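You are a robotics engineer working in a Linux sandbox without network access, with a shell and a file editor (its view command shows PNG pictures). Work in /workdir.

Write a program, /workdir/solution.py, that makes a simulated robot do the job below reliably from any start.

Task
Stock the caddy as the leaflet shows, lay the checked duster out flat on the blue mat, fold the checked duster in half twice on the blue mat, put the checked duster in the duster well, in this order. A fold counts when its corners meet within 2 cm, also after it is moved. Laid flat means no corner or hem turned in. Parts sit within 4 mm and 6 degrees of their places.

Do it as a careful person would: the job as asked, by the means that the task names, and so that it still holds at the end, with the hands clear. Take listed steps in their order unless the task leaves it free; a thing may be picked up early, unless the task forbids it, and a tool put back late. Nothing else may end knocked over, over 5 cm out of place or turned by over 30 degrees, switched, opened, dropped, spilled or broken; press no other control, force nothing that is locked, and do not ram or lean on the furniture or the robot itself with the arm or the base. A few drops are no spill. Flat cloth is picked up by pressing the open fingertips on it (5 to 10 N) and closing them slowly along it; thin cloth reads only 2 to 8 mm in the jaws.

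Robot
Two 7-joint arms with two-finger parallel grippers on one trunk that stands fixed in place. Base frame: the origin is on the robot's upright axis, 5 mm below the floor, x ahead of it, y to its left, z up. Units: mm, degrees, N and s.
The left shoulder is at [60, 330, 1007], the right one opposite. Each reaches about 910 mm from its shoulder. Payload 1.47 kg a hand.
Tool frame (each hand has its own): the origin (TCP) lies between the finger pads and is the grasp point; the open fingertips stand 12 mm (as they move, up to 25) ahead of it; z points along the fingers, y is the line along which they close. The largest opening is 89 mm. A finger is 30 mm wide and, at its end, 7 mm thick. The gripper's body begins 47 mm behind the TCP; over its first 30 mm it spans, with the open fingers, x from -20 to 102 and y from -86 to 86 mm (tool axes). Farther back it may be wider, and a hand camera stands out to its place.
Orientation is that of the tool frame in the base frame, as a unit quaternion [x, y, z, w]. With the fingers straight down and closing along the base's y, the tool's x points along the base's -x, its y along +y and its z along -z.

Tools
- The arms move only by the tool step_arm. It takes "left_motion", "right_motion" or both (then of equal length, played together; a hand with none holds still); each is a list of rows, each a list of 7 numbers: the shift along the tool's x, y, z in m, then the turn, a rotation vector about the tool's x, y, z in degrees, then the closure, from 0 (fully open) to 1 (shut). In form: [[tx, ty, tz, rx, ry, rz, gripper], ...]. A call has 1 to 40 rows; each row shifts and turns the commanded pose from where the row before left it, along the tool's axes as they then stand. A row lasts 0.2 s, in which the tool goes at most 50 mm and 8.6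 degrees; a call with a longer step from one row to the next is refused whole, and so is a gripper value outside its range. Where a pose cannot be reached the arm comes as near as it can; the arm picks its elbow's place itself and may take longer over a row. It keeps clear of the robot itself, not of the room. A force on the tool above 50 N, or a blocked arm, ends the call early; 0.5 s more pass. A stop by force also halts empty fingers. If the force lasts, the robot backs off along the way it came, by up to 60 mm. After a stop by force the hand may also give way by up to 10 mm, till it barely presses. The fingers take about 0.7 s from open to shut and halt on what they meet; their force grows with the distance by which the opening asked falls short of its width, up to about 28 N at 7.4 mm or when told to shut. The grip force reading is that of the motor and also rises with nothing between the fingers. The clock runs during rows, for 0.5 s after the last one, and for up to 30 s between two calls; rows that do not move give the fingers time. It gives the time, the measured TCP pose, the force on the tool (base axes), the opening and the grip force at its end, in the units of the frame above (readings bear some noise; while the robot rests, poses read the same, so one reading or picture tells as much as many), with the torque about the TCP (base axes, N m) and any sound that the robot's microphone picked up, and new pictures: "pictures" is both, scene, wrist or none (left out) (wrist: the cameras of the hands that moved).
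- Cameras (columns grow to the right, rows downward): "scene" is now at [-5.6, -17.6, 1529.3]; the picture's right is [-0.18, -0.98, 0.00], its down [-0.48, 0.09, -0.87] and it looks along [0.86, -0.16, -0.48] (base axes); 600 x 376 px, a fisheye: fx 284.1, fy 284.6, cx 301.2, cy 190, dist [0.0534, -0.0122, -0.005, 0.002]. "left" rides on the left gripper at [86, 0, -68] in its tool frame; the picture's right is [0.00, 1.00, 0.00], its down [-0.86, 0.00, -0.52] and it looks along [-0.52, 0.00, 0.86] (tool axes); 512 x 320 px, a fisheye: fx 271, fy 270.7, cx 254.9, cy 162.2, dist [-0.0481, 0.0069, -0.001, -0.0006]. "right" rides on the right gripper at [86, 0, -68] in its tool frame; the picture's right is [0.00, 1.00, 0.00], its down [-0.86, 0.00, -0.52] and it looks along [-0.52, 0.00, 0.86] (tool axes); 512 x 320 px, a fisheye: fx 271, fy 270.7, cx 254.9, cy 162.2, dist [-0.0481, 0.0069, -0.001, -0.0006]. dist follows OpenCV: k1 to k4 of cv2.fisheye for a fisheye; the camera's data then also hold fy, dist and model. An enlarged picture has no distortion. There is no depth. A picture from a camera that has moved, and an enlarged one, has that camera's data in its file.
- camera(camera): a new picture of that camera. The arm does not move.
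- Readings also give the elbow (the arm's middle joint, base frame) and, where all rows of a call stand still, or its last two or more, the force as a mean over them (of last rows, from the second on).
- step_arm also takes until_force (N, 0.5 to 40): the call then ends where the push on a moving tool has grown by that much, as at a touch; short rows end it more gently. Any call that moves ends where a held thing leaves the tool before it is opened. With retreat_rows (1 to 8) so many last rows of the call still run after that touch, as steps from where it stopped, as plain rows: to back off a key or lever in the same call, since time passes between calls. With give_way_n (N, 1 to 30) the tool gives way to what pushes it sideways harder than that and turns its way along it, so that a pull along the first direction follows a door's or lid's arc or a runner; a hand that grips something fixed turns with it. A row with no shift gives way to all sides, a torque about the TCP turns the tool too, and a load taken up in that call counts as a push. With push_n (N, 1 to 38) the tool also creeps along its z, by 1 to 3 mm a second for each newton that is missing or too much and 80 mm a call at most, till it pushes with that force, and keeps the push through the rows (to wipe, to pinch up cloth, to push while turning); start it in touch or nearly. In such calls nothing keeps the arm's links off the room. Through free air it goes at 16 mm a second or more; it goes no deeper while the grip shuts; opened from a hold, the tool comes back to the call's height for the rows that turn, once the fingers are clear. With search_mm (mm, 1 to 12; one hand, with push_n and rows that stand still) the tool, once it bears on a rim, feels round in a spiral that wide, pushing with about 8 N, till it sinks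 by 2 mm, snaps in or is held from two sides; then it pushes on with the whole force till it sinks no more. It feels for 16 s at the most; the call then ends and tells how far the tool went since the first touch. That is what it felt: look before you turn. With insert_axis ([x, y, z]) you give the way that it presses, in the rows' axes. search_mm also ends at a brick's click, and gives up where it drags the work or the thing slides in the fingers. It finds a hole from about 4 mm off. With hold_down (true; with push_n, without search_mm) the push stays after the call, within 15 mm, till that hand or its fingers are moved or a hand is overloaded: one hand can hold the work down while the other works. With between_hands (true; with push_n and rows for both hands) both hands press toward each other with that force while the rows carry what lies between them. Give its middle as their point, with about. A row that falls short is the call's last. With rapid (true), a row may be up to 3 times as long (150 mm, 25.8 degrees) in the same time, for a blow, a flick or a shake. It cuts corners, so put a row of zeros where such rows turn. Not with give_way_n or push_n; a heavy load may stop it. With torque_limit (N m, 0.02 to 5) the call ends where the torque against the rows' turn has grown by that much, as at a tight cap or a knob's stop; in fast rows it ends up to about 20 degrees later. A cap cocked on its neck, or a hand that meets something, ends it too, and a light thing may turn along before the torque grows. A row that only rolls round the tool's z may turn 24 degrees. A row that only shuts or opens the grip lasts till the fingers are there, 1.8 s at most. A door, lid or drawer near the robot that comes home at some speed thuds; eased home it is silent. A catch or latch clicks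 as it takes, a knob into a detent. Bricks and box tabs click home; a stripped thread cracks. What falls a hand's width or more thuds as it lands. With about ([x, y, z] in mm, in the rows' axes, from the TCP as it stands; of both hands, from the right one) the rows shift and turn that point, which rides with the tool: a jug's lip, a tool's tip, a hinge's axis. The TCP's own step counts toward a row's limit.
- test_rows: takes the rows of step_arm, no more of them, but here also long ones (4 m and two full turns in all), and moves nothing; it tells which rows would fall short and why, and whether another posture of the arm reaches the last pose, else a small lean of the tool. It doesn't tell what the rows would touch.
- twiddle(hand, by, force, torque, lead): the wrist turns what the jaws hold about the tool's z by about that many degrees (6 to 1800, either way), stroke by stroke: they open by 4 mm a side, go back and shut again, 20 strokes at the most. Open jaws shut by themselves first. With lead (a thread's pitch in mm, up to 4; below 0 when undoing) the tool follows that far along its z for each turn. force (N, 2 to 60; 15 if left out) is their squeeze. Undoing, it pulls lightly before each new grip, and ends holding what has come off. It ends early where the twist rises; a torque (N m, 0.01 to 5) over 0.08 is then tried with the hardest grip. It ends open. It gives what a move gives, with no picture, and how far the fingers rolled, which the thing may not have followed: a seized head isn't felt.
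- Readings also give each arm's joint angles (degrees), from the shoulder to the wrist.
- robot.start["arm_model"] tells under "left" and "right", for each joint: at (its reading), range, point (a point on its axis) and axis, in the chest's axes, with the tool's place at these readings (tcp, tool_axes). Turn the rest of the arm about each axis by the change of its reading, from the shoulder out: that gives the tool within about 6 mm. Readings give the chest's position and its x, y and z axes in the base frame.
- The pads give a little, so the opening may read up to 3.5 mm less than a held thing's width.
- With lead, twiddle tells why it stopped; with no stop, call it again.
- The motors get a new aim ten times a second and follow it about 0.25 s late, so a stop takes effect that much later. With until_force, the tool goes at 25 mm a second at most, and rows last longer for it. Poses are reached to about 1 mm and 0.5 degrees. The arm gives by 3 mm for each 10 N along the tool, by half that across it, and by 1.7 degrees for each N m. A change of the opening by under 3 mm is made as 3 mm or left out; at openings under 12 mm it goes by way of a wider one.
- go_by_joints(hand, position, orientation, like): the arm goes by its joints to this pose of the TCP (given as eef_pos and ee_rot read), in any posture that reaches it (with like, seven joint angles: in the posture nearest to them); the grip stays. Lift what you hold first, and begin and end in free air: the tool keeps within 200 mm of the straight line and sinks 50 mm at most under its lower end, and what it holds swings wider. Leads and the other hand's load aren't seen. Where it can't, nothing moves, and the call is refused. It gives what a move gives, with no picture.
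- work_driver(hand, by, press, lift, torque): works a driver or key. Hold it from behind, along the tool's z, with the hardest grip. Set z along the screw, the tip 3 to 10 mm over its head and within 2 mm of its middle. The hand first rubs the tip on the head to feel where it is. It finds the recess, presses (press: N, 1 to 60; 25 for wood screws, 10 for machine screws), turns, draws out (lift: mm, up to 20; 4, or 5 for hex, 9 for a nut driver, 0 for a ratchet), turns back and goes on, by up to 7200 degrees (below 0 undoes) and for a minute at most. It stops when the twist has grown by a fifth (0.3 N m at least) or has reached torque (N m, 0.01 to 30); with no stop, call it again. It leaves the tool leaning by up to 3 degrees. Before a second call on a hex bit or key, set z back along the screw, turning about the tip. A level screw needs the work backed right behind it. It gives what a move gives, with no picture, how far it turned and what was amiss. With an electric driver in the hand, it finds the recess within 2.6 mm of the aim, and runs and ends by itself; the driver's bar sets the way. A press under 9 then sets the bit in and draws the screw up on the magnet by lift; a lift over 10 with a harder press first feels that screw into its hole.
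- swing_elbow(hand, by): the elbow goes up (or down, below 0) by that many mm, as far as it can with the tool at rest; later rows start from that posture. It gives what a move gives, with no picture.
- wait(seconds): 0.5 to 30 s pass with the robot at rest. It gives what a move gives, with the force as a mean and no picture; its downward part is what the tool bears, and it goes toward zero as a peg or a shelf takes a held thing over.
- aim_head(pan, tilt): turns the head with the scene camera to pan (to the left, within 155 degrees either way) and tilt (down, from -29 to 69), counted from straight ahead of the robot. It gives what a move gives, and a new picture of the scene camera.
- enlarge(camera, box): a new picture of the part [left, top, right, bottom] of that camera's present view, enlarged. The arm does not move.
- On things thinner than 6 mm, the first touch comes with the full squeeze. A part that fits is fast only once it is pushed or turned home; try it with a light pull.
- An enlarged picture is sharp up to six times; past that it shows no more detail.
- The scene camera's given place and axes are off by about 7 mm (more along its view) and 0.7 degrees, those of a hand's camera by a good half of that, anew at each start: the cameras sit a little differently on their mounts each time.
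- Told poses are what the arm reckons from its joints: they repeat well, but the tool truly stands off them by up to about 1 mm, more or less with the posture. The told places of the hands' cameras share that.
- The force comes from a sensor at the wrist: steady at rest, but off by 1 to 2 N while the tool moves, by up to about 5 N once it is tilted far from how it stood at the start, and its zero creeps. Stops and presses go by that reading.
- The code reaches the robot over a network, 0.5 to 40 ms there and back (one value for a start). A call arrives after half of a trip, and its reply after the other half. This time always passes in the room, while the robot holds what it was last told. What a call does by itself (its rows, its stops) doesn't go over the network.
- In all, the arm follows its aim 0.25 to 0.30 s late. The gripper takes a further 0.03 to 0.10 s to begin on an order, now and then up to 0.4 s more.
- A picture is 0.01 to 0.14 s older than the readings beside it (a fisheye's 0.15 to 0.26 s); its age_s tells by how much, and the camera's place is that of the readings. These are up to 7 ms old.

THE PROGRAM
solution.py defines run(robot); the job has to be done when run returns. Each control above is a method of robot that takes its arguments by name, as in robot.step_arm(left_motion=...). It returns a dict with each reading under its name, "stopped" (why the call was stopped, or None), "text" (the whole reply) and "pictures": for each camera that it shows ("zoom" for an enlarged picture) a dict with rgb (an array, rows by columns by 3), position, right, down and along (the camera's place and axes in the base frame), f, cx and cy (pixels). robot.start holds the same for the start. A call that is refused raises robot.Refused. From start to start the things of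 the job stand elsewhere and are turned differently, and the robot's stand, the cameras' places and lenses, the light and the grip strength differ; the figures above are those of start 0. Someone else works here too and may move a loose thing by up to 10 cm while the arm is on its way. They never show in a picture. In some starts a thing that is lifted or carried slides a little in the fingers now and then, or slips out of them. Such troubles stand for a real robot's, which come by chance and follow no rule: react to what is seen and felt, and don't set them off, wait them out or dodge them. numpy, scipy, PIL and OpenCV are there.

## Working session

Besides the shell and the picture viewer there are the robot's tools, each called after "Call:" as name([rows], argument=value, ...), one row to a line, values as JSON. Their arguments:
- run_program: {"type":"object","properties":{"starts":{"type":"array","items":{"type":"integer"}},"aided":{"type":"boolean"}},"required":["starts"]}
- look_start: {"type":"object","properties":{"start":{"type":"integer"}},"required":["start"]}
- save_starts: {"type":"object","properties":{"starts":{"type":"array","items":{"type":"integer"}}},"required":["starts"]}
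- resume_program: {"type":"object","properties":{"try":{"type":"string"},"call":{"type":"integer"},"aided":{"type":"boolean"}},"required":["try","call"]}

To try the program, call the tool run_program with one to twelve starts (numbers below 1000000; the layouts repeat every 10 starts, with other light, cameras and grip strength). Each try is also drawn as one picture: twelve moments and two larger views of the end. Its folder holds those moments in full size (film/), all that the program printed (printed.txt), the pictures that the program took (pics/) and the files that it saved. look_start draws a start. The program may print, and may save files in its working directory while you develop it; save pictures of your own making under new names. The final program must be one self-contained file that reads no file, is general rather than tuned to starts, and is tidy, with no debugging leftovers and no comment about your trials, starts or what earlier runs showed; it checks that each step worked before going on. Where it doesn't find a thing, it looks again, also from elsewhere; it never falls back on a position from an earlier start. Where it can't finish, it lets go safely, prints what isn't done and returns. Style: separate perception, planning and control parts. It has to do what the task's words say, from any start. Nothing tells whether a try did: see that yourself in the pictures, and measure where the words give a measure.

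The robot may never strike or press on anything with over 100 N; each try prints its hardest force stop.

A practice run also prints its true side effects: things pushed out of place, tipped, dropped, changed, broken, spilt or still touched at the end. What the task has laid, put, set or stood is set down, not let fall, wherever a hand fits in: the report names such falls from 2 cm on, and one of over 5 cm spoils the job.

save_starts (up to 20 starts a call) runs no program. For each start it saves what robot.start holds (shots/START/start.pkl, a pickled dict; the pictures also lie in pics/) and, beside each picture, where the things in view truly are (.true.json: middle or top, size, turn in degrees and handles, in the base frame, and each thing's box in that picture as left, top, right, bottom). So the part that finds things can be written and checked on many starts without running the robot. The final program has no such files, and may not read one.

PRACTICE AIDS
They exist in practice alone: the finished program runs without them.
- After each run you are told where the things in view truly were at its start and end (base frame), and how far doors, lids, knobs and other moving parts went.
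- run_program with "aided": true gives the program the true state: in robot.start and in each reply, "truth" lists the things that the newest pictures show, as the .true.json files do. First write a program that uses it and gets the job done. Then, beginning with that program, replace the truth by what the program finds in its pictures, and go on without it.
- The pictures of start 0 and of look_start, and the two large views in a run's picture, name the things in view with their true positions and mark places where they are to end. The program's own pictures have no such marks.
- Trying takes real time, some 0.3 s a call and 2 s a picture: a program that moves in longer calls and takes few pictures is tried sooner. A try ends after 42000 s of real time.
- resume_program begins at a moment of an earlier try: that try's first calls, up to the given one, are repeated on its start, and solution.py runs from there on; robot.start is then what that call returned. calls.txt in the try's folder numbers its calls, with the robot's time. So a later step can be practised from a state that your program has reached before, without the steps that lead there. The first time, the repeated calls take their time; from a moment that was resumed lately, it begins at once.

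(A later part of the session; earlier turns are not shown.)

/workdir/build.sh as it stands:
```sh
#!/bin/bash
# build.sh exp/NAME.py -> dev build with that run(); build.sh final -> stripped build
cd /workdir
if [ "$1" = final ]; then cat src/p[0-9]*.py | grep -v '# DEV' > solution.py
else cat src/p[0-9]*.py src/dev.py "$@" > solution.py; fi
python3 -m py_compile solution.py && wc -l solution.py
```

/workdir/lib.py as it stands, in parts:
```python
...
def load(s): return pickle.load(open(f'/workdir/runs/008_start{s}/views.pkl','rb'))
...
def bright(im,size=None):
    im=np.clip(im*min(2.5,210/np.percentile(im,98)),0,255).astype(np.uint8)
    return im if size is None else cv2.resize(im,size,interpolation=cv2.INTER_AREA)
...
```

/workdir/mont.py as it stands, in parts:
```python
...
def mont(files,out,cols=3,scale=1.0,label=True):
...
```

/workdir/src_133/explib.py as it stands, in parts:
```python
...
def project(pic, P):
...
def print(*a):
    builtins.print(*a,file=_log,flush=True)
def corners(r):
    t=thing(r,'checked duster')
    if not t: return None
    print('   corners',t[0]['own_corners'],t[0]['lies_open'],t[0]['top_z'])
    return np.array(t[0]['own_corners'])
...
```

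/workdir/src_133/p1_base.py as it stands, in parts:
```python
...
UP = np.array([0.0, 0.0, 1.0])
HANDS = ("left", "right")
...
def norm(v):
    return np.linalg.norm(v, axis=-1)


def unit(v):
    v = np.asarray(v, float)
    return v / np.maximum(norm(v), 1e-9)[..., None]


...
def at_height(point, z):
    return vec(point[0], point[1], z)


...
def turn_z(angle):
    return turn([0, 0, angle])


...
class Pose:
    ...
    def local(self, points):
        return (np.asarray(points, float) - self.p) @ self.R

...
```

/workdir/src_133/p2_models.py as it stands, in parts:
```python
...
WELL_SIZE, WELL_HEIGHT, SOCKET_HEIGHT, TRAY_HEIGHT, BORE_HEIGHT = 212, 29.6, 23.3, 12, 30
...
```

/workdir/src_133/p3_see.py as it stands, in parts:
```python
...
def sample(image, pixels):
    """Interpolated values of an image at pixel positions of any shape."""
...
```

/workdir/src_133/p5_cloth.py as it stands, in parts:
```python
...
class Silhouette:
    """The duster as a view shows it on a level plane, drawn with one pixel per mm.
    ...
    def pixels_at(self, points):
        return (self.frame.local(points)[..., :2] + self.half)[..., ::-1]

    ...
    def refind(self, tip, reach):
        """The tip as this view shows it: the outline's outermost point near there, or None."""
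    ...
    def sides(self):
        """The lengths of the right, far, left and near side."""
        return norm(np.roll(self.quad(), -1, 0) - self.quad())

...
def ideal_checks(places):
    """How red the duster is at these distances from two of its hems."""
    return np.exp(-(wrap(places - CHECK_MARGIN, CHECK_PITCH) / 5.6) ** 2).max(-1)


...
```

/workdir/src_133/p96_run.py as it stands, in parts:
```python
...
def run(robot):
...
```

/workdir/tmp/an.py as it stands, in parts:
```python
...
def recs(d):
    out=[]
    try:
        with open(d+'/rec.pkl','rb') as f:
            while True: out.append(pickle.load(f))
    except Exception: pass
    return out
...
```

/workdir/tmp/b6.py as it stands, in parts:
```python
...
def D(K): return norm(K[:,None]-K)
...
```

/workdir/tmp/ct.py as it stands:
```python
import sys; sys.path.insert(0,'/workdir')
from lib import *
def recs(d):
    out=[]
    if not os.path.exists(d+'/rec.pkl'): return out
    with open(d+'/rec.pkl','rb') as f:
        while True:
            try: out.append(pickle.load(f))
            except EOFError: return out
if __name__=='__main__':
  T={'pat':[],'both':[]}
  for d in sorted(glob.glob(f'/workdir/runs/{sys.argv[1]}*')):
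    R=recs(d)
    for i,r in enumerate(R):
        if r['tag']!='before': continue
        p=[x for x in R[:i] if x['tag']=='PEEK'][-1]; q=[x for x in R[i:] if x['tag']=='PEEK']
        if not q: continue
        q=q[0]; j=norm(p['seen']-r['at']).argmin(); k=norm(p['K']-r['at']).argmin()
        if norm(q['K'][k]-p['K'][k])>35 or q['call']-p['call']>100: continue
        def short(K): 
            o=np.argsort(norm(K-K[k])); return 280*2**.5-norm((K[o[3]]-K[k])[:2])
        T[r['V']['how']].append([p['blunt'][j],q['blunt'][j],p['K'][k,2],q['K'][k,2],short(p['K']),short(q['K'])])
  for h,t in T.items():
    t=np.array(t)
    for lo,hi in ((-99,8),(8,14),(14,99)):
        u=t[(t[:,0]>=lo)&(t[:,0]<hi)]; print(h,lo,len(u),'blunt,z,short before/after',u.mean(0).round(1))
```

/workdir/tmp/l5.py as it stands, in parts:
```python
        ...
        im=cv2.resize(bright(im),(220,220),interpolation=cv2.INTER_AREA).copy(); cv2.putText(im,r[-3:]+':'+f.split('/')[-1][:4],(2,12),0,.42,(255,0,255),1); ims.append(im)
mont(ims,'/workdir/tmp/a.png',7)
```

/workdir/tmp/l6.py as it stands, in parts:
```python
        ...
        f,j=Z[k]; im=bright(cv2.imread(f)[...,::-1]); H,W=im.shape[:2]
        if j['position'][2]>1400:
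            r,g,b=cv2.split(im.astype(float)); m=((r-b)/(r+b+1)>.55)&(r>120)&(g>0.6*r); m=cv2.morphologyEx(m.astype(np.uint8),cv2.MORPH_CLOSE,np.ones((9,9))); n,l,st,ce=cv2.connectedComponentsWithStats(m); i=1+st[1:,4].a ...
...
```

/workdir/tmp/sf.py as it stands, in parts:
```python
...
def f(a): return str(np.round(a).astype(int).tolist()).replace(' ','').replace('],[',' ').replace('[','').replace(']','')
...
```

```bash
cd /workdir && cat > tmp/b7.py <<'E'
import sys; sys.path.insert(0,'/workdir/tmp')
from b6 import *
P=[]
for r in rows:
    fl=r['FL']; F=r['F1']['F']; o=[norm(fl['K'][:,:2]-fl['seen'][k][:2]).argmin() for k in range(4)]
    for j,(kn,kf,s) in enumerate(((3,2,1),(0,1,-1))):
        n,fr=o[kn],o[kf]; S=np.array([1,s,1]); K=r['F1']['K']; KT=r['TU']['K']
        P.append(dict(r=r,j=j,n=n,f=fr,d=norm(K[n]-K[fr]),dT=norm(KT[n]-KT[fr]),e=(K[n]-K[fr])*S,bn=fl['blunt'][kn],bf=fl['blunt'][kf],zn=fl['K'][n,2],zf=fl['K'][fr,2],
            eh=(F['K0'][n]-F['held'][j])*S*[-1,1,1],endh=(K[n]-F['aimed'][j])*S,ef=(F['K1'][fr]-F['pulled'][j])*S,endf=(K[fr]-F['pulled'][j])*S,res=(F['aimed']-F['pulled'])[j]*S,op=F['op'][j],
            dh=(F['K2'][n]-F['aimed'][j])*S,df=(F['K2'][fr]-F['pulled'][j])*S))
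P.sort(key=lambda p:-p['d'])
if __name__=='__main__':
  for p in P[:26]:
    print(p['r']['run'],'LR'[p['j']],f"{p['d']:.0f}/{p['dT']:.0f}",'e',f(p['e']),f"|near b{p['bn']:.0f} z{p['zn']:.0f}",f(p['eh']),'>',f(p['dh']),'>',f(p['endh']),f"op{p['op']:.1f} |far b{p['bf']:.0f}",f(p['ef']),'>',f(p['df']),'>',f(p['endf']),'|res',f(p['res'][:2]))
  for k in ('e','eh','dh','endh','ef','df','endf','res','op'):
    for j in (0,1):
      X=np.array([p[k] for p in P if p['j']==j]); print(k,X.mean(0).round(1).tolist(),X.std(0).round(1).tolist(),end='   ')
    print()
E
python3 tmp/b7.py
```

```text
120_191 L 25/25 e 10,16,17 |near b6 z1 0,-2,-8 > -8,-6,34 > -6,0,27 op1.9 |far b16 -4,-4,13 > -5,-4,13 > -7,-2,10 |res 9,13
134_233 R 23/23 e 5,14,18 |near b5 z1 -11,-5,-11 > -14,-7,30 > -7,-4,19 op1.7 |far b9 -3,-10,1 > -3,-10,1 > -6,-11,1 |res 6,7
120_194 R 21/26 e 17,-12,2 |near b4 z1 0,-4,-9 > 2,-5,30 > 14,-9,13 op2.1 |far b7 4,1,12 > 3,2,14 > 3,3,11 |res 6,0
109_130 L 21/22 e 12,-16,5 |near b5 z1 -2,-8,-9 > -7,-13,29 > 6,-13,7 op1.4 |far b4 3,1,2 > 0,0,2 > 0,0,2 |res 5,-3
120_197 R 19/19 e 1,-18,7 |near b4 z2 -3,-6,-9 > -1,-19,24 > 2,-11,13 op2.1 |far b7 1,5,6 > 4,7,6 > 4,7,6 |res 3,0
122_203 R 19/18 e -4,-16,10 |near b2 z0 -6,-8,-9 > -13,-17,23 > 1,-13,14 op2.0 |far b3 4,0,4 > 7,-1,4 > 6,0,4 |res 1,-4
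104_113 L 19/17 e 11,1,15 |near b8 z1 -2,-2,-4 > -9,-9,32 > 6,-8,16 op2.0 |far b4 -1,-3,1 > 2,-4,2 > 1,-1,1 |res 6,7
104_115 R 18/18 e -16,3,8 |near b6 z2 -11,-7,-8 > -12,-10,26 > -7,-2,10 op1.9 |far b5 5,-4,2 > 11,-1,2 > 11,-1,2 |res 2,3
120_193 L 18/19 e -14,-6,10 |near b2 z1 -10,-5,1 > -19,-14,27 > -4,-3,14 op1.7 |far b6 6,3,8 > 10,2,8 > 10,3,4 |res 0,1
134_239 L 18/16 e -15,1,10 |near b5 z0 -8,-2,-13 > -15,-18,37 > -10,3,14 op1.6 |far b0 5,-2,4 > 5,-2,4 > 6,-1,4 |res 0,-3
122_214 R 18/18 e 7,15,7 |near b5 z8 -4,3,5 > -6,-2,35 > 4,6,8 op1.5 |far b6 -1,-9,1 > 0,-9,1 > 0,-9,1 |res 3,-1
109_133 R 18/19 e 10,-13,-7 |near b12 z8 4,-2,-7 > 6,-9,30 > 13,-6,3 op2.0 |far b11 3,0,15 > 4,0,16 > 7,5,10 |res 4,-2
122_203 R 18/17 e -5,-12,12 |near b6 z0 -7,-3,-12 > -23,-34,9 > -4,-13,24 op1.7 |far b11 5,1,12 > 4,0,13 > 5,1,12 |res 4,2
109_137 R 17/17 e 8,-3,15 |near b3 z2 4,-4,1 > -1,-7,34 > 6,-9,24 op1.7 |far b14 5,-2,9 > 6,-2,9 > 6,-1,9 |res 8,5
134_238 L 17/17 e 3,2,17 |near b8 z2 -3,-5,-9 > -5,-8,35 > 1,-1,19 op1.4 |far b-0 -3,1,3 > -4,2,3 > -2,1,2 |res 0,4
104_116 L 17/16 e -1,-12,12 |near b5 z1 -6,-3,-7 > -8,-6,32 > 3,-7,22 op2.0 |far b11 3,-1,11 > 4,0,9 > 4,0,10 |res 0,-5
104_113 R 17/19 e 5,-6,15 |near b2 z1 -4,-4,-8 > -6,-5,34 > 4,-4,17 op1.6 |far b-0 -3,3,4 > -2,3,2 > -2,3,2 |res -1,2
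134_233 L 17/16 e 9,-3,14 |near b1 z1 -2,-5,-4 > -10,-4,34 > 3,-7,22 op2.0 |far b6 1,6,10 > 1,6,7 > 2,7,8 |res 8,11
109_133 L 17/17 e -6,-4,15 |near b4 z2 -13,-2,-11 > -20,-14,29 > -6,-1,17 op2.0 |far b-1 1,-5,2 > 1,-3,2 > 2,-1,2 |res 1,-4
109_137 L 17/16 e -13,-8,7 |near b3 z2 -11,-7,-9 > -20,-14,40 > -2,1,14 op1.7 |far b-5 5,2,7 > 8,2,6 > 8,2,7 |res -3,-8
122_206 R 15/15 e 0,-15,3 |near b17 z13 9,-9,-16 > 1,-19,25 > 9,-14,4 op1.9 |far b1 1,-3,1 > 3,-4,1 > 4,-3,1 |res -5,-4
134_233 R 15/15 e 0,2,15 |near b2 z1 -8,-4,-10 > -8,-2,33 > 4,-2,16 op1.7 |far b-1 1,-1,1 > 4,-1,1 > 3,0,1 |res -1,3
104_117 R 14/15 e -4,-8,11 |near b2 z1 -8,-1,-8 > -4,-8,28 > -1,-5,12 op1.5 |far b2 3,0,1 > 3,0,1 > 3,0,1 |res -1,-3
134_236 R 14/13 e -5,11,8 |near b-2 z3 -1,1,3 > -10,-2,34 > 2,6,12 op1.5 |far b6 8,-1,9 > 11,-1,7 > 11,-1,4 |res 4,4
120_190 R 14/14 e -14,3,2 |near b5 z0 -9,-7,-7 > -9,-15,25 > -4,-9,13 op1.7 |far b12 13,-6,11 > 17,-5,8 > 15,-6,11 |res 5,6
122_202 L 14/14 e 5,3,13 |near b-1 z0 -1,-3,-7 > -11,-8,31 > -2,0,13 op1.6 |far b2 -7,-3,0 > -7,-3,0 > -8,-4,0 |res -1,-1
e [-0.2, 0.4, 4.2] [6.3, 5.9, 5.8]   e [0.7, -1.1, 4.2] [5.4, 7.0, 5.1]   
eh [-2.5, -1.4, -4.2] [4.4, 2.9, 6.0]   eh [-1.4, -2.0, -5.1] [4.0, 3.3, 5.2]   
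dh [-10.7, -7.5, 32.2] [5.5, 3.6, 2.6]   dh [-3.7, -7.0, 30.5] [5.4, 5.8, 3.9]   
endh [1.8, -0.7, 11.2] [4.3, 4.4, 6.2]   endh [3.2, -2.6, 11.3] [4.5, 5.0, 5.6]   
ef [3.1, 0.2, 9.3] [4.2, 3.1, 5.6]   ef [3.5, -0.1, 8.8] [3.1, 3.6, 5.5]   
df [4.5, 0.6, 8.0] [5.1, 3.7, 4.7]   df [5.3, 0.7, 8.0] [3.8, 3.5, 4.8]   
endf [5.2, 1.9, 7.0] [5.1, 3.3, 4.7]   endf [5.5, 1.7, 7.1] [3.5, 3.9, 4.9]   
res [3.2, 3.1, 0.0] [2.9, 4.8, 0.0]   res [3.1, 3.2, 0.0] [3.0, 4.5, 0.0]   
op 1.8 0.2   op 1.8 0.2   
```

```bash
cd /workdir && cat > tmp/b8.py <<'E'
import sys; sys.path.insert(0,'/workdir/tmp')
from b7 import *
import re
A=np.array([(p['zn'],p['eh'][2],p['endh'][2],p['endf'][2],p['bn'],p['d'],norm(p['e'][:2]),p['eh'][0],p['eh'][1]) for p in P])
print('z_edge bin: n zflat zend zfar bl d dxy ehx ehy')
for lo,hi in ((-20,-10),(-10,-8),(-8,-6),(-6,-4),(-4,-2),(-2,1),(1,20)):
    m=(A[:,1]>=lo)&(A[:,1]<hi); print(lo,hi,m.sum(),A[m][:,[0,2,3,4,5,6,7,8]].mean(0).round(1),A[m][:,2].std().round(1))
for j in (0,1):
  print([ (round(p['eh'][2]),round(p['endh'][2]),round(p['endf'][2])) for p in sorted(P,key=lambda p:p['eh'][2]) if p['j']==j and p['zn']<3.5 and p['endf'][2]<6])
for k in ('F2','PROBED','WELL'):
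    X=np.array([(D(r[k]['K']).max(),D(r[k]['K'][:,:2]).max()) for r in rows if k in r]); print(k,len(X),X.mean(0),(X>20).sum(0),(X>25).sum(0))
E
python3 tmp/b8.py; cat exp/f5.py; cat mk.sh; cat exp/uf.py | head -40
```

```text
z_edge bin: n zflat zend zfar bl d dxy ehx ehy
-20 -10 15 [ 3.8 12.4  6.3  7.  10.6  7.7 -4.2 -3.7] 5.8
-10 -8 17 [ 1.7 13.2  7.2  4.2 13.6 10.2 -4.1 -4.4] 4.5
-8 -6 20 [ 1.7 10.8  5.4  4.  10.2  7.1 -2.9 -1.1] 6.0
-6 -4 18 [ 3.4 10.2  7.3  6.1  7.3  5.8 -1.9 -1. ] 5.2
-4 -2 14 [ 3.5 11.8  8.3  4.9 10.1  7.2 -0.6 -0.2] 7.2
-2 1 16 [ 3.2 12.   9.4  4.6  8.5  7.1  0.5 -1.3] 6.6
1 20 16 [ 7.9  8.4  5.9  6.3  8.6  7.6 -0.2 -0. ] 4.8
[(-13, 14, 4), (-11, 17, 2), (-10, 8, 2), (-10, 14, 6), (-9, 19, 2), (-9, 7, 2), (-8, 8, 1), (-8, 7, 4), (-7, 3, 1), (-7, 13, 0), (-6, 11, 1), (-6, 12, 1), (-6, 5, 2), (-6, 11, 5), (-6, 7, 5), (-4, 16, 1), (-4, 14, 1), (-3, 3, 2), (1, 14, 4)]
[(-11, 19, 1), (-10, 9, 2), (-10, 16, 1), (-9, 13, 6), (-9, 12, 6), (-9, 14, 4), (-8, 10, 2), (-8, 17, 2), (-8, 10, 1), (-8, 12, 1), (-7, 9, 1), (-6, 10, 5), (-5, 8, 6), (-4, 6, 5), (-3, 12, 2), (-1, 8, 5), (0, 7, 4), (3, 12, 4)]
F2 58 [15.51 13.62] [13 10] [5 2]
PROBED 54 [15.05 13.86] [9 8] [3 1]
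WELL 54 [15.7  13.58] [10  6] [3 1]
_run = run
def main(robot):
    DEV["shots"] = ("shut",); _run(robot); log("DONE")
run = guarded(main)
#!/bin/bash
# mk.sh LIB 'python line(s)': resume build
cd /workdir; cat > exp/g4.py <<F
def main(robot):
    site = resume_site(robot); site.parts = {p: p.seat(site.caddy) for p in PARTS}; D = Stower(site); A = D.arms; M = D.mat
    $2
run = guarded(main)
F
./build.sh tmp/site.py $1 exp/g4.py >/dev/null
def f1(D):
    DEV["shots"] = ("under", "scooped", "shut"); sheet = D.look(); q = D.mat.local(sheet.quad()); K = D.mat.local(true_corners()); o = [norm(K - q[k]).argmin() for k in range(4)]
    strip = D.fold(sheet, 1, (1, 1)); record(D, "F1", strip); F = DEV["F"]; H, Fr = [o[3], o[0]], [o[2], o[1]]; K = D.mat.local(true_corners())
    log("SUM err", (K[H] - K[Fr]).round().tolist(), "eh", (F["K0"][H] - F["held"]).round().tolist(), "place", (F["K2"][H] - F["aimed"]).round().tolist(), "end", (K[H] - F["aimed"]).round().tolist(), "res", (F["aimed"] - F["pulled"]).round().tolist())
```

```bash
cd /workdir && cat > tmp/b9.py <<'E'
import sys; sys.path.insert(0,'/workdir/tmp')
from b7 import *
ims=[]
for p in [p for p in P if p['endh'][2]-p['endf'][2]>11][:8]:
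    r=p['r']; run=r['d'].split('/')[-1]; n=r['F1']['n']
    def crop(n,half=45):
        v=lv(run,n); K=tk(v); c=K[p['n']]; u=v.project(c); h=int(half*v.d['picture']['f']/norm(c-np.array(v.d['picture']['position'])))
        im=cv2.resize(cv2.getRectSubPix(bright(v.img),(2*h,2*h),tuple(map(float,u))),(195,195),interpolation=cv2.INTER_CUBIC)
        for k,col in ((p['n'],(0,255,0)),(p['f'],(255,0,255))): cv2.circle(im,tuple(np.clip((v.project(K[k])-u)*97/h+97,-99,999).astype(int).tolist()),2,col,-1)
        cv2.putText(im,f"{run[-3:]}{'LR'[p['j']]} {v.d['tag']}",(2,12),0,.42,(255,0,255),1); return im
    n0=r['F1']['F']['n0']
    sh=[k for k in range(n0,n) if lv(run,k).d['tag']=='shut' and lv(run,k).d['name']==HANDS[p['j']]]
    ims+=[crop(n0+(4 if p['j']==0 else 1)),crop(sh[-1] if sh else n0),crop(n-1),crop(n)]
mont(ims,'/workdir/tmp/a.png',8)
E
python3 tmp/b9.py
```

```text
(no output)
```

View /workdir/tmp/a.png

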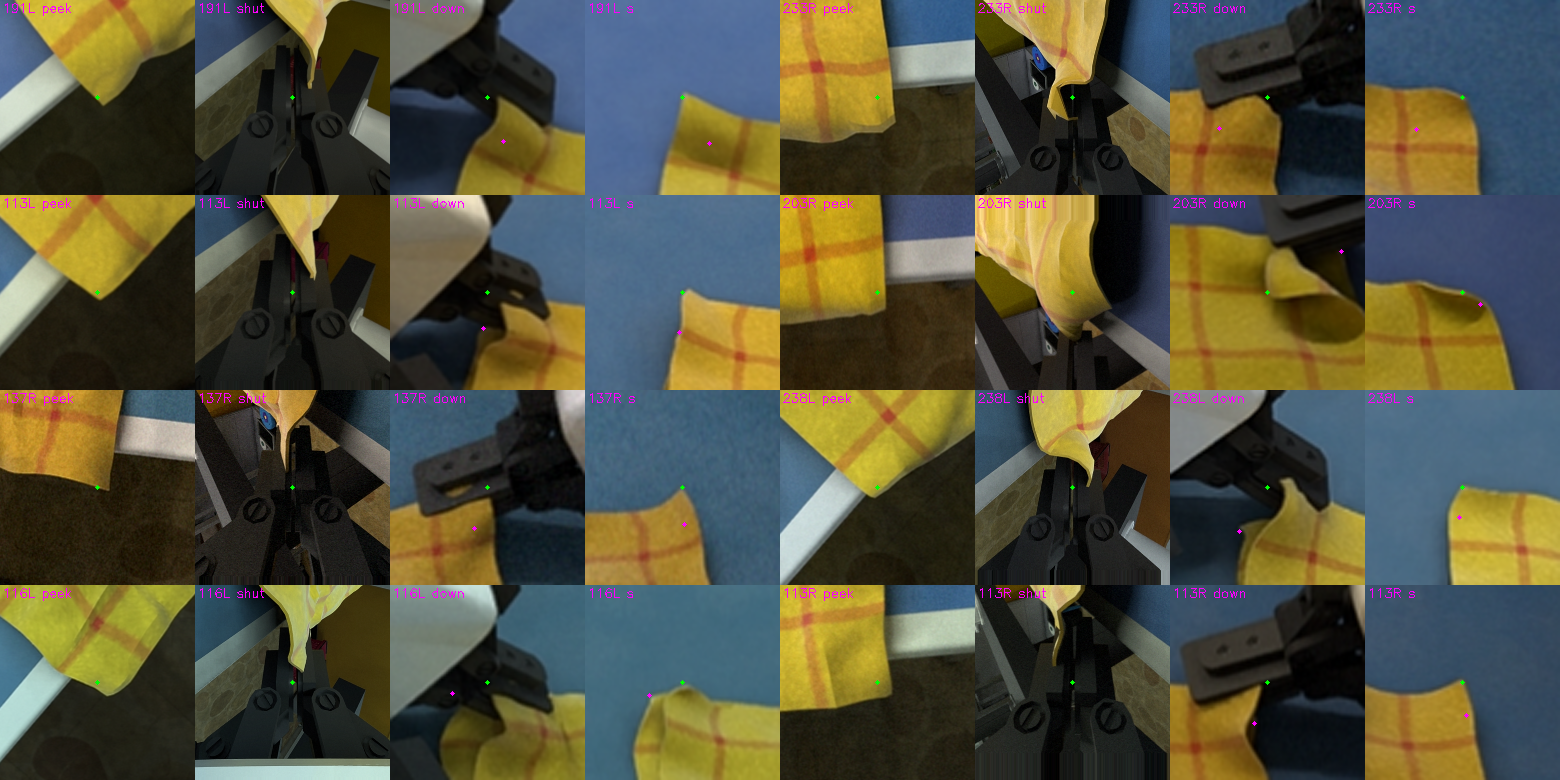

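```bash
cd /workdir; cat > tmp/h1.py <<'E'
import sys; sys.path.insert(0,'/workdir/tmp')
from sf import *
out=[]
for d in sorted(sum((glob.glob(f'/workdir/runs/{a}_*') for a in '104,109,120,122,134'.split(',')),[])):
    if not os.path.exists(d+'/rec.pkl'): continue
    R=list(recs(d)); run=d.split('/')[-1]
    for i,r in enumerate(R):
        if r['tag']!='PEEK': continue
        flat=i+1<len(R) and R[i+1]['tag']=='FLAT'
        if not flat and i%2: continue
        v=lv(run,r['qn']); S=sil(v)
        for k in (1,2):
            c=S.corners[k]; t=S.refind(c,35)
            if t is None: continue
            K=v.mat(r['K']); q=norm(K-c.p).argmin(); seen=v.mat(r['seen'][k])
            out.append(dict(run=run,n=r['n'],flat=flat,k=k,z=r['K'][q,2],b=r['blunt'][k],bh=t.bluntness,sh=(t.p-seen)@unit(at_height(seen,0)),hid=(K[q]-seen)@c.inward,lat=(K[q]-seen)@np.cross(UP,c.inward),lop=t.lopsidedness,qh=(t.p-c.p)@c.inward))
pickle.dump(out,open('/workdir/tmp/h1.pkl','wb'))
E
time python3 tmp/h1.py; cat > tmp/h2.py <<'E'
import pickle,numpy as np
import matplotlib; matplotlib.use('Agg'); import matplotlib.pyplot as plt
E
python3 -c "import matplotlib" ; python3 - <<'E'
import pickle,numpy as np
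O=pickle.load(open('/workdir/tmp/h1.pkl','rb')); print(len(O))
for k in (1,2):
    A=np.array([(o['z'],o['b'],o['bh'],o['sh'],o['qh'],o['lop'],o['hid']) for o in O if o['k']==k and o['b']<19]); print(len(A),np.corrcoef(A.T)[0].round(2))
    for cols in ([1],[1,2],[3],[1,2,3],[1,2,3,4,5]):
        X=np.c_[A[:,cols],np.ones(len(A))]
        for t in (0,6):
            w=np.linalg.lstsq(X,A[:,t],rcond=None)[0]; print(cols,'z' if t==0 else 'hid',w.round(2),(A[:,t]-X@w).std().round(1),A[:,t].std().round(1),end=' | ')
        print()
E
```

```text
396
178 [ 1.    0.62  0.21  0.48  0.16  0.04 -0.19]
[1] z [0.58 3.6 ] 4.2 5.3 | [1] hid [-0.01 -1.87] 4.2 4.2 | 
[1, 2] z [ 0.83 -0.38  3.48] 3.9 5.3 | [1, 2] hid [-0.33  0.49 -1.72] 3.7 4.2 | 
[3] z [0.52 3.71] 4.7 5.3 | [3] hid [-0.38  2.06] 3.7 4.2 | 
[1, 2, 3] z [ 0.62 -0.15  0.31  0.89] 3.7 5.3 | [1, 2, 3] hid [-0.17  0.31 -0.23  0.26] 3.6 4.2 | 
[1, 2, 3, 4, 5] z [ 0.61 -0.12  0.32 -0.02 -0.02  0.82] 3.7 5.3 | [1, 2, 3, 4, 5] hid [-0.19  0.08 -0.2   0.25 -0.01  0.24] 3.5 4.2 | 
169 [ 1.    0.66  0.29  0.25  0.29 -0.11 -0.44]
[1] z [0.65 3.83] 4.2 5.6 | [1] hid [-0.13 -1.35] 4.0 4.0 | 
[1, 2] z [ 1.05 -0.56  3.74] 3.8 5.6 | [1, 2] hid [-0.4   0.39 -1.29] 3.8 4.0 | 
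[3] z [0.23 7.8 ] 5.5 5.6 | [3] hid [-0.24 -0.45] 3.8 4.0 | 
[1, 2, 3] z [ 0.95 -0.41  0.16  2.27] 3.7 5.6 | [1, 2, 3] hid [-0.28  0.19 -0.2   0.56] 3.6 4.0 | 
[1, 2, 3, 4, 5] z [ 0.97 -0.56  0.09  0.14 -0.16  2.76] 3.6 5.6 | [1, 2, 3, 4, 5] hid [-0.29  0.07 -0.16  0.12  0.1   0.47] 3.6 4.0 | 
real	0m6.800s
user	0m6.311s
sys	0m0.306s
Traceback (most recent call last):
  File "<string>", line 1, in <module>
    import matplotlib
ModuleNotFoundError: No module named 'matplotlib'
```

```bash
cd /workdir && grep -l "setback" tmp/*.py; ls -t tmp/*.py | head -20; cat > tmp/h3.py <<'E'
import sys; sys.path.insert(0,'/workdir/tmp')
from b6 import *
def sb(self, corner):
    hems = np.array([turn_z(angle) @ corner.inward for angle in (-45, 45)])
    outline = (self.outline - corner.p) @ hems.T
    outermost = outline[norm(outline) < norm(outline).min() + 40].min(0)
    grid, shifts = (np.array(list(itertools.product(span, repeat=2))) for span in (range(14, 52, 2), range(-6, 30)))
    seen = sample(self.checks, self.pixels_at(corner.p + (outermost + grid + shifts[:, None]) @ hems))
    return shifts[(seen @ (ideal_checks(grid) - ideal_checks(grid).mean())).argmax()]
for r in sorted(rows,key=lambda r:-D(r.get('WELL',r['F2'])['K']).max()):
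    if 'WELL' not in r: continue
    run=r['d'].split('/')[-1]; v=lv(run,r['WELL']['n']); S=Silhouette(v,v.caddy,(WELL_SIZE/2,)*2); c=S.corners[2]; t=S.refind(c,35)
    K=v.caddy.local(tk(v))[r['L']]; q=v.caddy.local(c.p); pr=r['WELL']['probes']
    print(r['run'],'LR'[not r['lt']],round(D(K).max()),'sb',f(sb(S,c)),'bl %.0f lop %.0f'%(t.bluntness,t.lopsidedness),'sides',f(S.sides()[1:3]),'pr %.1f'%(pr[1]-pr[0]),'|',f(K-q))
E
python3 tmp/h3.py
```

```text
tmp/b11.py
tmp/h2.py
tmp/h1.py
tmp/b9.py
tmp/b8.py
tmp/b7.py
tmp/b6.py
tmp/l6.py
tmp/l5.py
tmp/w2.py
tmp/w1.py
tmp/sm3.py
tmp/b11.py
tmp/b10.py
tmp/site.py
tmp/b5.py
tmp/ds5.py
tmp/ds4.py
tmp/ds3.py
tmp/ds2.py
tmp/ds.py
122_203 L 32 sb 19,7 bl -3 lop -2 sides 145,159 pr 0.2 | -17,-10,0 -32,-13,8 -2,-2,11 -25,-10,20
104_113 L 30 sb 19,12 bl 1 lop 3 sides 154,152 pr 0.7 | -1,-4,1 -7,-3,15 -4,-13,10 -22,-16,20
109_133 L 26 sb 16,17 bl 7 lop -9 sides 154,145 pr 0.2 | -5,-18,5 -10,-6,2 -15,-15,6 -21,-15,24
122_211 R 24 sb 11,6 bl 10 lop 2 sides 151,149 pr 0.6 | -1,-27,8 -10,-10,2 -11,-11,4 -14,-7,2
134_233 L 24 sb 10,6 bl 4 lop -2 sides 157,150 pr 0.5 | -7,-23,1 -4,-20,9 -12,-9,1 -5,-6,18
120_191 L 24 sb 20,7 bl 2 lop -3 sides 148,161 pr 0.4 | -22,-10,5 -20,-13,6 -7,-12,13 -29,-19,12
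134_238 R 23 sb 9,5 bl 3 lop 0 sides 143,150 pr 0.3 | -15,-18,2 -7,-9,18 -7,-9,20 -10,-13,24
120_194 R 22 sb 5,16 bl 10 lop -0 sides 154,160 pr 0.2 | -16,-6,1 -18,-7,3 -19,-3,3 -9,-22,7
122_214 L 22 sb 8,10 bl 2 lop -3 sides 141,143 pr 0.8 | -12,-18,1 -1,-5,7 -2,1,4 -1,-3,11
109_137 L 20 sb 14,9 bl 2 lop -1 sides 155,148 pr 0.1 | -8,-6,2 -8,-2,16 -9,-12,15 -9,-8,22
134_231 R 20 sb 15,3 bl 8 lop 6 sides 150,143 pr 0.0 | 1,-16,2 -6,-9,4 -7,-2,3 -11,-4,12
104_111 L 19 sb 14,15 bl 8 lop 3 sides 158,178 pr 0.1 | -43,-2,2 -46,-1,2 -27,-2,2 -38,-1,7
109_141 L 19 sb 15,10 bl 21 lop 4 sides 154,144 pr 0.1 | -4,-9,6 -4,-10,7 -8,-10,17 -17,-9,20
104_115 L 19 sb 20,8 bl 3 lop -1 sides 152,149 pr 0.2 | -7,-8,2 -11,-21,9 -5,-5,10 -20,-4,11
134_236 L 18 sb 14,10 bl 11 lop 2 sides 155,146 pr 0.2 | -13,-14,2 -2,-19,10 -12,-9,7 -17,-8,9
122_206 L 18 sb 12,6 bl -0 lop -1 sides 147,140 pr 0.4 | 0,-13,1 -16,-11,3 -1,-3,6 -6,-8,10
120_197 L 18 sb 4,10 bl 1 lop 0 sides 147,143 pr 0.3 | -6,-7,6 -20,-7,9 -2,-5,11 -5,0,11
104_118 L 17 sb 6,10 bl -1 lop -2 sides 144,141 pr 0.3 | -3,1,2 -3,2,6 2,2,6 -8,-8,16
120_193 R 17 sb 6,8 bl 8 lop -1 sides 147,147 pr 1.0 | -1,-3,1 -13,-12,8 -4,-8,4 -3,-8,5
134_232 L 17 sb 15,10 bl 7 lop -4 sides 145,159 pr 0.0 | -23,-10,3 -21,-10,6 -11,-16,14 -21,-9,10
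120_192 L 17 sb 15,9 bl 10 lop -4 sides 151,146 pr 0.4 | -3,-14,6 -5,-15,7 -1,-17,9 -16,-9,5
109_130 L 17 sb 11,16 bl 5 lop 2 sides 157,146 pr 0.2 | -2,-13,3 -7,-12,4 -13,-2,5 -5,-16,10
122_208 R 17 sb 12,8 bl 8 lop -5 sides 154,154 pr 0.2 | -3,-12,3 -7,-12,3 -17,-4,-1 -16,-7,6
104_110 L 16 sb 10,5 bl 8 lop 14 sides 158,152 pr 0.9 | -15,0,1 -19,2,5 -21,-2,6 -20,-8,14
134_239 R 16 sb 10,6 bl 9 lop 1 sides 152,143 pr 0.3 | -1,-20,0 -6,-15,5 -7,-12,5 -11,-10,7
109_135 L 16 sb 17,9 bl 3 lop -2 sides 150,151 pr 0.1 | -4,-9,3 -8,-15,8 -3,-8,10 -18,-4,6
122_202 R 16 sb 6,8 bl 5 lop 1 sides 148,148 pr 1.0 | -14,-13,0 -5,-3,6 -5,-2,8 -3,-8,11
109_136 L 15 sb 11,10 bl 1 lop 0 sides 155,147 pr -0.1 | -1,-7,2 -1,-12,3 0,-3,4 -3,-2,14
109_139 L 15 sb 18,8 bl 3 lop -2 sides 144,159 pr 0.4 | -17,-6,2 -22,-6,9 -9,-11,14 -18,-10,15
120_196 R 14 sb 9,6 bl 8 lop -3 sides 148,141 pr 0.3 | -4,-11,1 -1,-13,8 -1,-7,6 -11,-3,9
122_201 L 14 sb 10,4 bl 7 lop 1 sides 151,147 pr -0.1 | -7,-16,2 -2,-11,2 -4,-3,2 -4,-5,4
120_190 R 13 sb 12,9 bl 10 lop 1 sides 151,149 pr 0.5 | -7,-11,2 -4,-11,5 -17,-14,5 -6,-10,6
104_112 L 13 sb 4,11 bl 6 lop -1 sides 153,145 pr 0.6 | -5,-5,2 -3,-10,3 -5,-4,4 -15,-12,7
109_138 L 13 sb 13,9 bl 2 lop 4 sides 150,148 pr 0.4 | -10,-2,0 -4,-4,5 -7,-5,12 -10,0,13
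120_198 L 13 sb 11,4 bl 8 lop 0 sides 157,148 pr 0.1 | -9,-21,1 -2,-23,3 -5,-11,1 -7,-11,3
134_234 R 13 sb 11,3 bl 4 lop 1 sides 151,145 pr 0.1 | 0,-11,1 -3,-14,3 -4,-2,7 -5,-7,12
109_143 L 12 sb 5,10 bl 3 lop -1 sides 138,148 pr 0.4 | -2,-1,5 -4,0,8 -2,-2,8 -5,-5,16
120_195 R 12 sb 6,2 bl 4 lop 0 sides 148,144 pr 0.1 | 0,-10,1 0,-7,4 -3,-5,10 -10,-5,7
122_207 L 12 sb 11,4 bl 7 lop 0 sides 154,144 pr 0.1 | -2,-14,5 -4,-12,6 -9,-5,4 -9,-8,6
122_205 L 12 sb 9,14 bl -0 lop -0 sides 150,145 pr -0.3 | 0,-10,7 -10,-6,5 -5,-3,14 -11,-10,13
122_209 R 11 sb 4,3 bl 4 lop 1 sides 148,144 pr 0.0 | -1,-7,1 -1,-11,3 -2,0,4 -7,-6,7
109_134 L 11 sb 9,9 bl 3 lop -3 sides 147,148 pr 0.3 | -4,-6,1 -5,-6,3 0,-5,9 -9,-2,10
104_116 L 11 sb 14,9 bl 30 lop 36 sides 151,152 pr 0.6 | -13,-2,11 -21,-3,8 -19,-4,10 -23,-4,15
120_184 R 11 sb 10,10 bl -1 lop -2 sides 147,149 pr 0.6 | -2,-8,4 -5,-3,5 -4,-5,7 -2,-12,10
109_132 L 11 sb 10,15 bl -2 lop 2 sides 140,145 pr 0.0 | -3,-3,7 -5,0,6 -4,1,14 -7,1,16
134_235 L 10 sb 5,10 bl 6 lop -1 sides 145,149 pr 0.6 | -4,-9,2 -10,-6,2 -10,-2,7 -8,-4,7
104_117 L 10 sb 5,12 bl 4 lop 1 sides 163,160 pr 0.2 | -16,-13,1 -19,-12,3 -15,-9,4 -22,-6,5
120_186 R 9 sb 5,2 bl 7 lop 2 sides 149,149 pr 0.2 | -5,-7,2 -5,-10,6 -7,-1,7 -5,-3,8
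104_122 L 9 sb 8,5 bl 4 lop -1 sides 144,144 pr 0.4 | -1,-4,3 -2,-3,5 -6,1,8 -7,-1,9
134_237 R 9 sb 5,11 bl 1 lop -1 sides 145,148 pr -0.2 | -12,-3,2 -4,-2,2 -4,-4,5 -4,-3,6
104_124 L 9 sb 9,4 bl 11 lop 19 sides 153,152 pr -0.3 | -14,-11,3 -16,-15,4 -9,-11,2 -15,-7,7
134_230 L 9 sb 6,11 bl 3 lop -3 sides 149,148 pr 0.1 | -5,3,9 -3,-1,9 -1,-4,12 -5,-2,13
104_119 L 6 sb 9,3 bl 5 lop -1 sides 148,140 pr 0.3 | 0,0,1 3,-5,2 3,-2,3 2,-4,5
104_114 L 6 sb 5,8 bl 1 lop -0 sides 145,146 pr 0.1 | -4,-5,3 0,-3,5 -1,-1,6 -3,-5,8
```

```bash
cd /workdir && grep -nE "pair|gather|width|down|LOOK|peek|smooth|FLAT" runs/134_start239/log.txt | head -48 | cut -c1-210
```

```text
68:c150 t316 LOOK 50 share 0.34 [140 176 136 241] rag 17 | [[60,15,0],[-18,-16,6],[127,-133,0],[126,13,0]] open 0.3 top 60
70:c152 t317 LOOK 51 share 0.34 [140 176 136 241] rag 17 | [[60,15,0],[-18,-16,6],[127,-133,0],[126,13,0]] open 0.3 top 60
71:c159 t331 gather 52 [[right [ 13.4 -18.1] [92. -0.  4.] 37 2.30]] [[-2.1 -0.1  7.2]]
72:c163 t342 LOOK 53 share 0.34 [131 291 177 146] rag 26 | [[-107,78,0],[-66,-56,94],[-38,83,1],[-24,142,0]] open 0.29 top 96
73:c170 t355 gather 54 [[left [-36.9 142. ] [6. 0. 0.] 37 2.30]] [[-1.   1.2  7.3]]
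74:c172 t362 width 249.17 [-0.3  2.4  0. ] [2.30 2.30]
75:c174 t369    down 55 [[45,110,2],[86,-107,15],[-120,-75,0],[-22,118,9]] open 0.55 top 21
76:c180 t377 LOOK 56 share 0.62 [249 261 162 226] rag 15 | [[40,113,3],[92,-120,5],[-120,-75,0],[-25,118,8]] open 0.56 top 28
77:c180 t377    pair [[[-48. 150.] 0.67] [[-116.  -75.] 0.88]] 4.47 -0.03
78:c180 t377    pair [[[-116.  -75.] 0.88] [[ 138. -104.] 0.45]] 4.35 0.17
79:c180 t377    pair [[[-116.  -75.] 0.88] [[ 104. -117.] 0.49]] 3.85 0.13
80:c180 t377    pair [[[ 93. 166.] 0.51] [[ 138. -104.] 0.45]] 3.56 0.05
81:c180 t377    pair [[[ 93. 166.] 0.51] [[ 104. -117.] 0.49]] 3.31 -0.01
82:c187 t392 gather 57 [[left [-43.7 136.4] [-152.    0.    0.] 28 2.30]] [[-1.9  1.2  7.7]]
83:c192 t400 gather 58 [[right [-102.7  -64.8] [134.   0.   0.] 28 0.00]] [[-1.3 -1.1  7.7]]
84:c200 t412 gather 59 [[right [-91. -55.] [134.   0.   0.] 32 2.10]] [[ 0.1 -1.7  6.2]]
85:c202 t420 width 205.77 [-0.3  2.   0.2] [2.30 2.10]
86:c204 t426    down 60 [[-177,182,0],[-148,-90,8],[102,-50,11],[68,144,1]] open 0.88 top 27
87:c210 t435 LOOK 61 share 0.98 [298 257 294 304] rag 18 | [[-177,182,0],[-148,-90,8],[135,-61,10],[67,144,1]] open 0.91 top 18
88:c210 t435    pair [[[-171.  181.] 0.89] [[-135.  -96.] 0.84]] 5.33 -0.04
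89:c210 t435    pair [[[-135.  -96.] 0.84] [[140. -61.] 0.79]] 5.10 0.25
90:c210 t435    pair [[[-151.  -68.] 0.26] [[140. -61.] 0.79]] 3.82 0.20
91:c210 t435    pair [[[125. 152.] 0.35] [[-171.  181.] 0.89]] 3.79 0.20
92:c210 t435    pair [[[-171.  181.] 0.89] [[-151.  -68.] 0.26]] 3.69 -0.05
93:c217 t450 gather 62 [[left [-158.3  171.8] [-121.    0.    0.] 28 0.00]] [[-2.1  0.5  7.6]]
94:c225 t462 gather 63 [[left [-151.9  167.9] [-121.    0.    0.] 32 1.60]] [[-1.9  0.6  7.2]]
96:c231 t472 gather 64 [[right [-126.6  -81.3] [149.   0.   0.] 28 1.60]] [[-0.7 -1.   6.7]]
97:c233 t481 width 275.04 [-0.9  2.5  0. ] [1.60 1.60]
98:c235 t487    down 65 [[99,147,10],[102,-119,19],[-167,-122,0],[-170,157,0]] open 0.96 top 21
99:c241 t496 LOOK 66 share 1.05 [298 293 290 289] rag 6 | [[112,153,11],[117,-124,3],[-167,-122,0],[-170,157,0]] open 0.97 top 11
100:c249 t510 peek 70 [[[-168. -126.] 7] [[ 118. -120.] 7] [[106. 151.] 18] [[-171.  154.] 5]]
101:c255 t524 smooth 70 [[right [ 114.7 -116.3] [51. 20. 19.] 0 49.70]] [[-1.5  0.4  4.5]]
103:c267 t550 smooth 70 [[left [102.3 146.9] [-40.  18. -10.] 0 49.90]] [[-1.8 -0.7  5. ]]
105:c274 t564 LOOK 71 share 1.05 [296 293 289 289] rag 5 | [[124,163,4],[118,-122,3],[-166,-122,0],[-169,156,0]] open 0.97 top 6
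106:c282 t578 peek 75 [[[-165. -126.] 7] [[ 119. -119.] 7] [[122. 162.] 0] [[-170.  154.] 5]]
108:c282 t578 FLAT
110:c296 t602 LOOK 78 share 0.99 [277 291 276 291] rag 5 | [[76,159,4],[66,-127,3],[-214,-121,-10],[-206,154,-13]] open 0.96 top 5
119:c314 t641    down None  [[-11.2 117.   16.5] [ -19.7 -104.7   15.1]] [1.60 2.10] [[-0.5 -0.7  0.1] [0.  0.2 1.2]]
120:c314 t641 J down [[8 55 1 81 72 57 144] [-13 63 15 68 45 69 147]]
121:c315 t641    down 86 [[-16,147,4],[-28,-134,3],[-26,-126,30],[-36,128,37]] open 0.5 top 37
122:c320 t652 LOOK 87 share 0.54 [151 286 152 298] rag 6 | [[-16,148,4],[-28,-134,2],[-19,-128,9],[-31,149,14]] open 0.51 top 14
126:c328 t668 LOOK 88 share 0.54 [152 286 152 299] rag 5 | [[-16,148,4],[-28,-134,2],[-19,-128,9],[-31,149,14]] open 0.51 top 14
128:c337 t690 LOOK 89 share 0.53 [289 145 303 146] rag 4 | [[106,-3,4],[-173,-6,2],[-165,-15,8],[106,10,14]] open 0.49 top 14
131:c350 t715 LOOK 92 share 0.49 [270 146 279 145] rag 2 | [[59,-27,4],[-225,-5,-12],[-225,-13,0],[59,-13,14]] open 0.49 top 14
145:c373 t769    down None  [[-31.8  77.1  15.4] [-38.2   3.6  14.2]] [2.30 2.30] [[-0.5 -1.3  0.2] [-0.8  1.1  1. ]]
146:c373 t769 J down [[10 53 4 84 73 53 144] [2 57 6 78 60 63 143]]
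147:c374 t769    down 100 [[-42,-34,4],[-31,-18,30],[-44,-26,34],[-41,-23,13]] open 0.26 top 35
148:c379 t780 LOOK 101 share 0.26 [140 149 152 147] rag 8 | [[-42,-34,3],[-31,-26,5],[-34,-32,4],[-38,-30,3]] open 0.26 top 17
```

```bash
cd /workdir && cat > tmp/h4.py <<'E'
import sys; sys.path.insert(0,'/workdir/tmp')
from b6 import *
def zr(r,k):
    q=r['quad']; inw=unit(q.mean(0)-q); o=norm(r['K'][:,:2]-q[k][:2]).argmin()
    return f"z{r['K'][o,2]:.0f},r{(r['K'][o]-q[k])@inw[k]:.0f},b{r['blunt'][k]:.0f}"
for r in sorted(rows,key=lambda r:-D(r.get('WELL',r['F2'])['K']).max()):
    R=list(recs(r['d'])); i=[j for j,x in enumerate(R) if x['tag']=='FLAT' and x['call']==r['FL']['call']][0]
    seq=[R[i-1]]; j=i-2
    while j>=0 and R[j]['tag']=='PEEK' and norm(R[j]['K']-seq[0]['K']).max()<45 and seq[0]['n']-R[j]['n']<=6: seq.insert(0,R[j]); j-=1
    a=D(r['F1']['K'][r['L']])
    print(r['run'],round(D(r.get('WELL',r['F2'])['K']).max()),'| bot',' > '.join(zr(x,r['idx'][0]) for x in seq),f'={a[0,1]:.0f}','| top',' > '.join(zr(x,r['idx'][3]) for x in seq),f'={a[2,3]:.0f}')
E
python3 tmp/h4.py
```

```text
122_203 32 | bot z3,r9,b3 =19 | top z0,r20,b6 =13
104_113 30 | bot z4,r3,b-0 =17 | top z1,r9,b4 =19
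134_233 27 | bot z17,r9,b11 > z14,r4,b6 =10 | top z1,r27,b15 > z1,r23,b9 =23
109_133 26 | bot z15,r12,b11 =18 | top z2,r3,b-1 =17
122_211 24 | bot z11,r3,b8 =14 | top z12,r11,b10 =7
120_194 24 | bot z4,r8,b1 =9 | top z11,r4,b7 =21
134_233 24 | bot z1,r14,b8 > z1,r4,b-1 =15 | top z7,r16,b14 > z10,r7,b6 =17
120_191 24 | bot z6,r10,b12 =2 | top z13,r23,b16 =25
134_238 23 | bot z13,r24,b25 > z3,r6,b-0 =17 | top z13,r27,b17 > z15,r7,b10 =7
120_194 22 | bot z14,r7,b9 =5 | top z20,r20,b16 =14
122_214 22 | bot z1,r21,b6 =18 | top z11,r4,b7 =3
109_137 20 | bot z9,r12,b14 =17 | top z7,r0,b-5 =17
134_231 20 | bot z12,r3,b12 > z8,r1,b8 =8 | top z8,r18,b16 > z8,r12,b13 =4
122_203 19 | bot z12,r10,b11 =18 | top z12,r9,b9 =11
104_111 19 | bot z10,r6,b12 =3 | top z6,r5,b4 =10
109_141 19 | bot z17,r10,b10 =8 | top z7,r2,b3 =10
104_115 19 | bot z2,r9,b5 =18 | top z9,r6,b8 =8
134_236 18 | bot z11,r22,b12 > z9,r15,b6 > z9,r14,b6 =14 | top z12,r22,b16 > z12,r24,b17 > z12,r24,b17 =11
122_206 18 | bot z1,r4,b0 > z1,r4,b1 =15 | top z10,r10,b9 > z10,r11,b9 =11
120_197 18 | bot z6,r2,b7 > z6,r3,b7 =19 | top z10,r17,b17 > z12,r9,b9 =9
104_118 17 | bot z10,r18,b16 > z10,r18,b17 =6 | top z1,r7,b-0 > z1,r6,b-0 =13
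120_193 17 | bot z7,r-2,b5 > z7,r-2,b6 =18 | top z20,r22,b14 > z20,r22,b15 =8
134_232 17 | bot z9,r15,b11 > z4,r12,b5 > z4,r12,b5 =5 | top z18,r20,b16 > z12,r12,b10 > z13,r11,b10 =6
120_192 17 | bot z11,r10,b6 =3 | top z12,r5,b10 =6
109_130 17 | bot z11,r5,b7 =7 | top z2,r3,b4 =21
122_208 17 | bot z5,r8,b5 =6 | top z10,r4,b7 =6
104_110 16 | bot z1,r0,b0 =9 | top z4,r14,b6 =12
134_239 16 | bot z11,r15,b18 > z4,r-0,b0 =18 | top z3,r9,b7 > z3,r10,b7 =13
109_135 16 | bot z8,r6,b3 =13 | top z16,r12,b12 =11
122_202 16 | bot z0,r11,b2 =14 | top z14,r12,b10 =7
109_136 15 | bot z4,r7,b3 =5 | top z2,r-1,b1 =7
109_139 15 | bot z2,r17,b-5 =12 | top z8,r6,b7 =8
120_196 14 | bot z1,r5,b2 =13 | top z2,r9,b6 =11
122_201 14 | bot z2,r6,b4 =6 | top z12,r6,b9 =7
120_190 13 | bot z6,r8,b6 =5 | top z12,r9,b12 =14
104_112 13 | bot z6,r2,b3 > z6,r2,b3 =6 | top z10,r24,b17 > z10,r24,b16 =7
109_138 13 | bot z1,r12,b2 =6 | top z14,r9,b5 =13
120_198 13 | bot z10,r7,b10 > z10,r7,b11 =13 | top z18,r12,b18 > z18,r13,b18 =5
134_234 13 | bot z15,r7,b9 > z2,r1,b-1 =11 | top z9,r18,b17 > z13,r10,b10 =9
109_143 12 | bot z7,r1,b2 =6 | top z10,r4,b4 =7
120_195 12 | bot z1,r10,b3 =7 | top z8,r9,b9 =6
122_207 12 | bot z11,r5,b7 > z11,r6,b6 =4 | top z18,r14,b18 > z17,r14,b17 =14
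122_205 12 | bot z15,r13,b10 =12 | top z7,r11,b14 =7
122_209 11 | bot z5,r2,b-3 =7 | top z12,r6,b9 =7
109_134 11 | bot z3,r12,b2 =2 | top z18,r9,b10 =2
104_116 11 | bot z17,r9,b8 =9 | top z10,r13,b11 =17
120_184 11 | bot z13,r5,b7 > z13,r5,b7 =6 | top z18,r21,b14 > z19,r20,b15 =7
109_132 11 | bot z9,r8,b10 =1 | top z16,r3,b9 =11
134_235 10 | bot z13,r7,b4 > z2,r5,b-1 =5 | top z11,r17,b18 > z13,r6,b10 =5
104_117 10 | bot z1,r2,b2 =14 | top z8,r13,b11 =4
120_186 9 | bot z8,r7,b5 =7 | top z14,r7,b11 =7
104_122 9 | bot z9,r2,b1 > z9,r2,b1 =4 | top z11,r15,b18 > z16,r9,b12 =4
134_237 9 | bot z2,r7,b7 > z2,r1,b0 =10 | top z11,r23,b12 > z14,r12,b10 =4
104_124 9 | bot z16,r12,b10 =2 | top z13,r8,b12 =13
134_230 9 | bot z13,r32,b19 > z16,r17,b14 > z16,r18,b14 =2 | top z24,r27,b28 > z18,r10,b17 > z18,r6,b13 =4
134_230 9 | bot z14,r30,b11 > z15,r14,b10 > z14,r10,b8 =6 | top z16,r21,b19 > z21,r9,b17 > z21,r8,b14 =1
104_119 6 | bot z4,r4,b5 > z4,r4,b4 =11 | top z10,r7,b15 > z11,r1,b8 =3
104_114 6 | bot z7,r8,b7 > z7,r8,b7 =6 | top z19,r13,b15 > z16,r10,b12 =9
```

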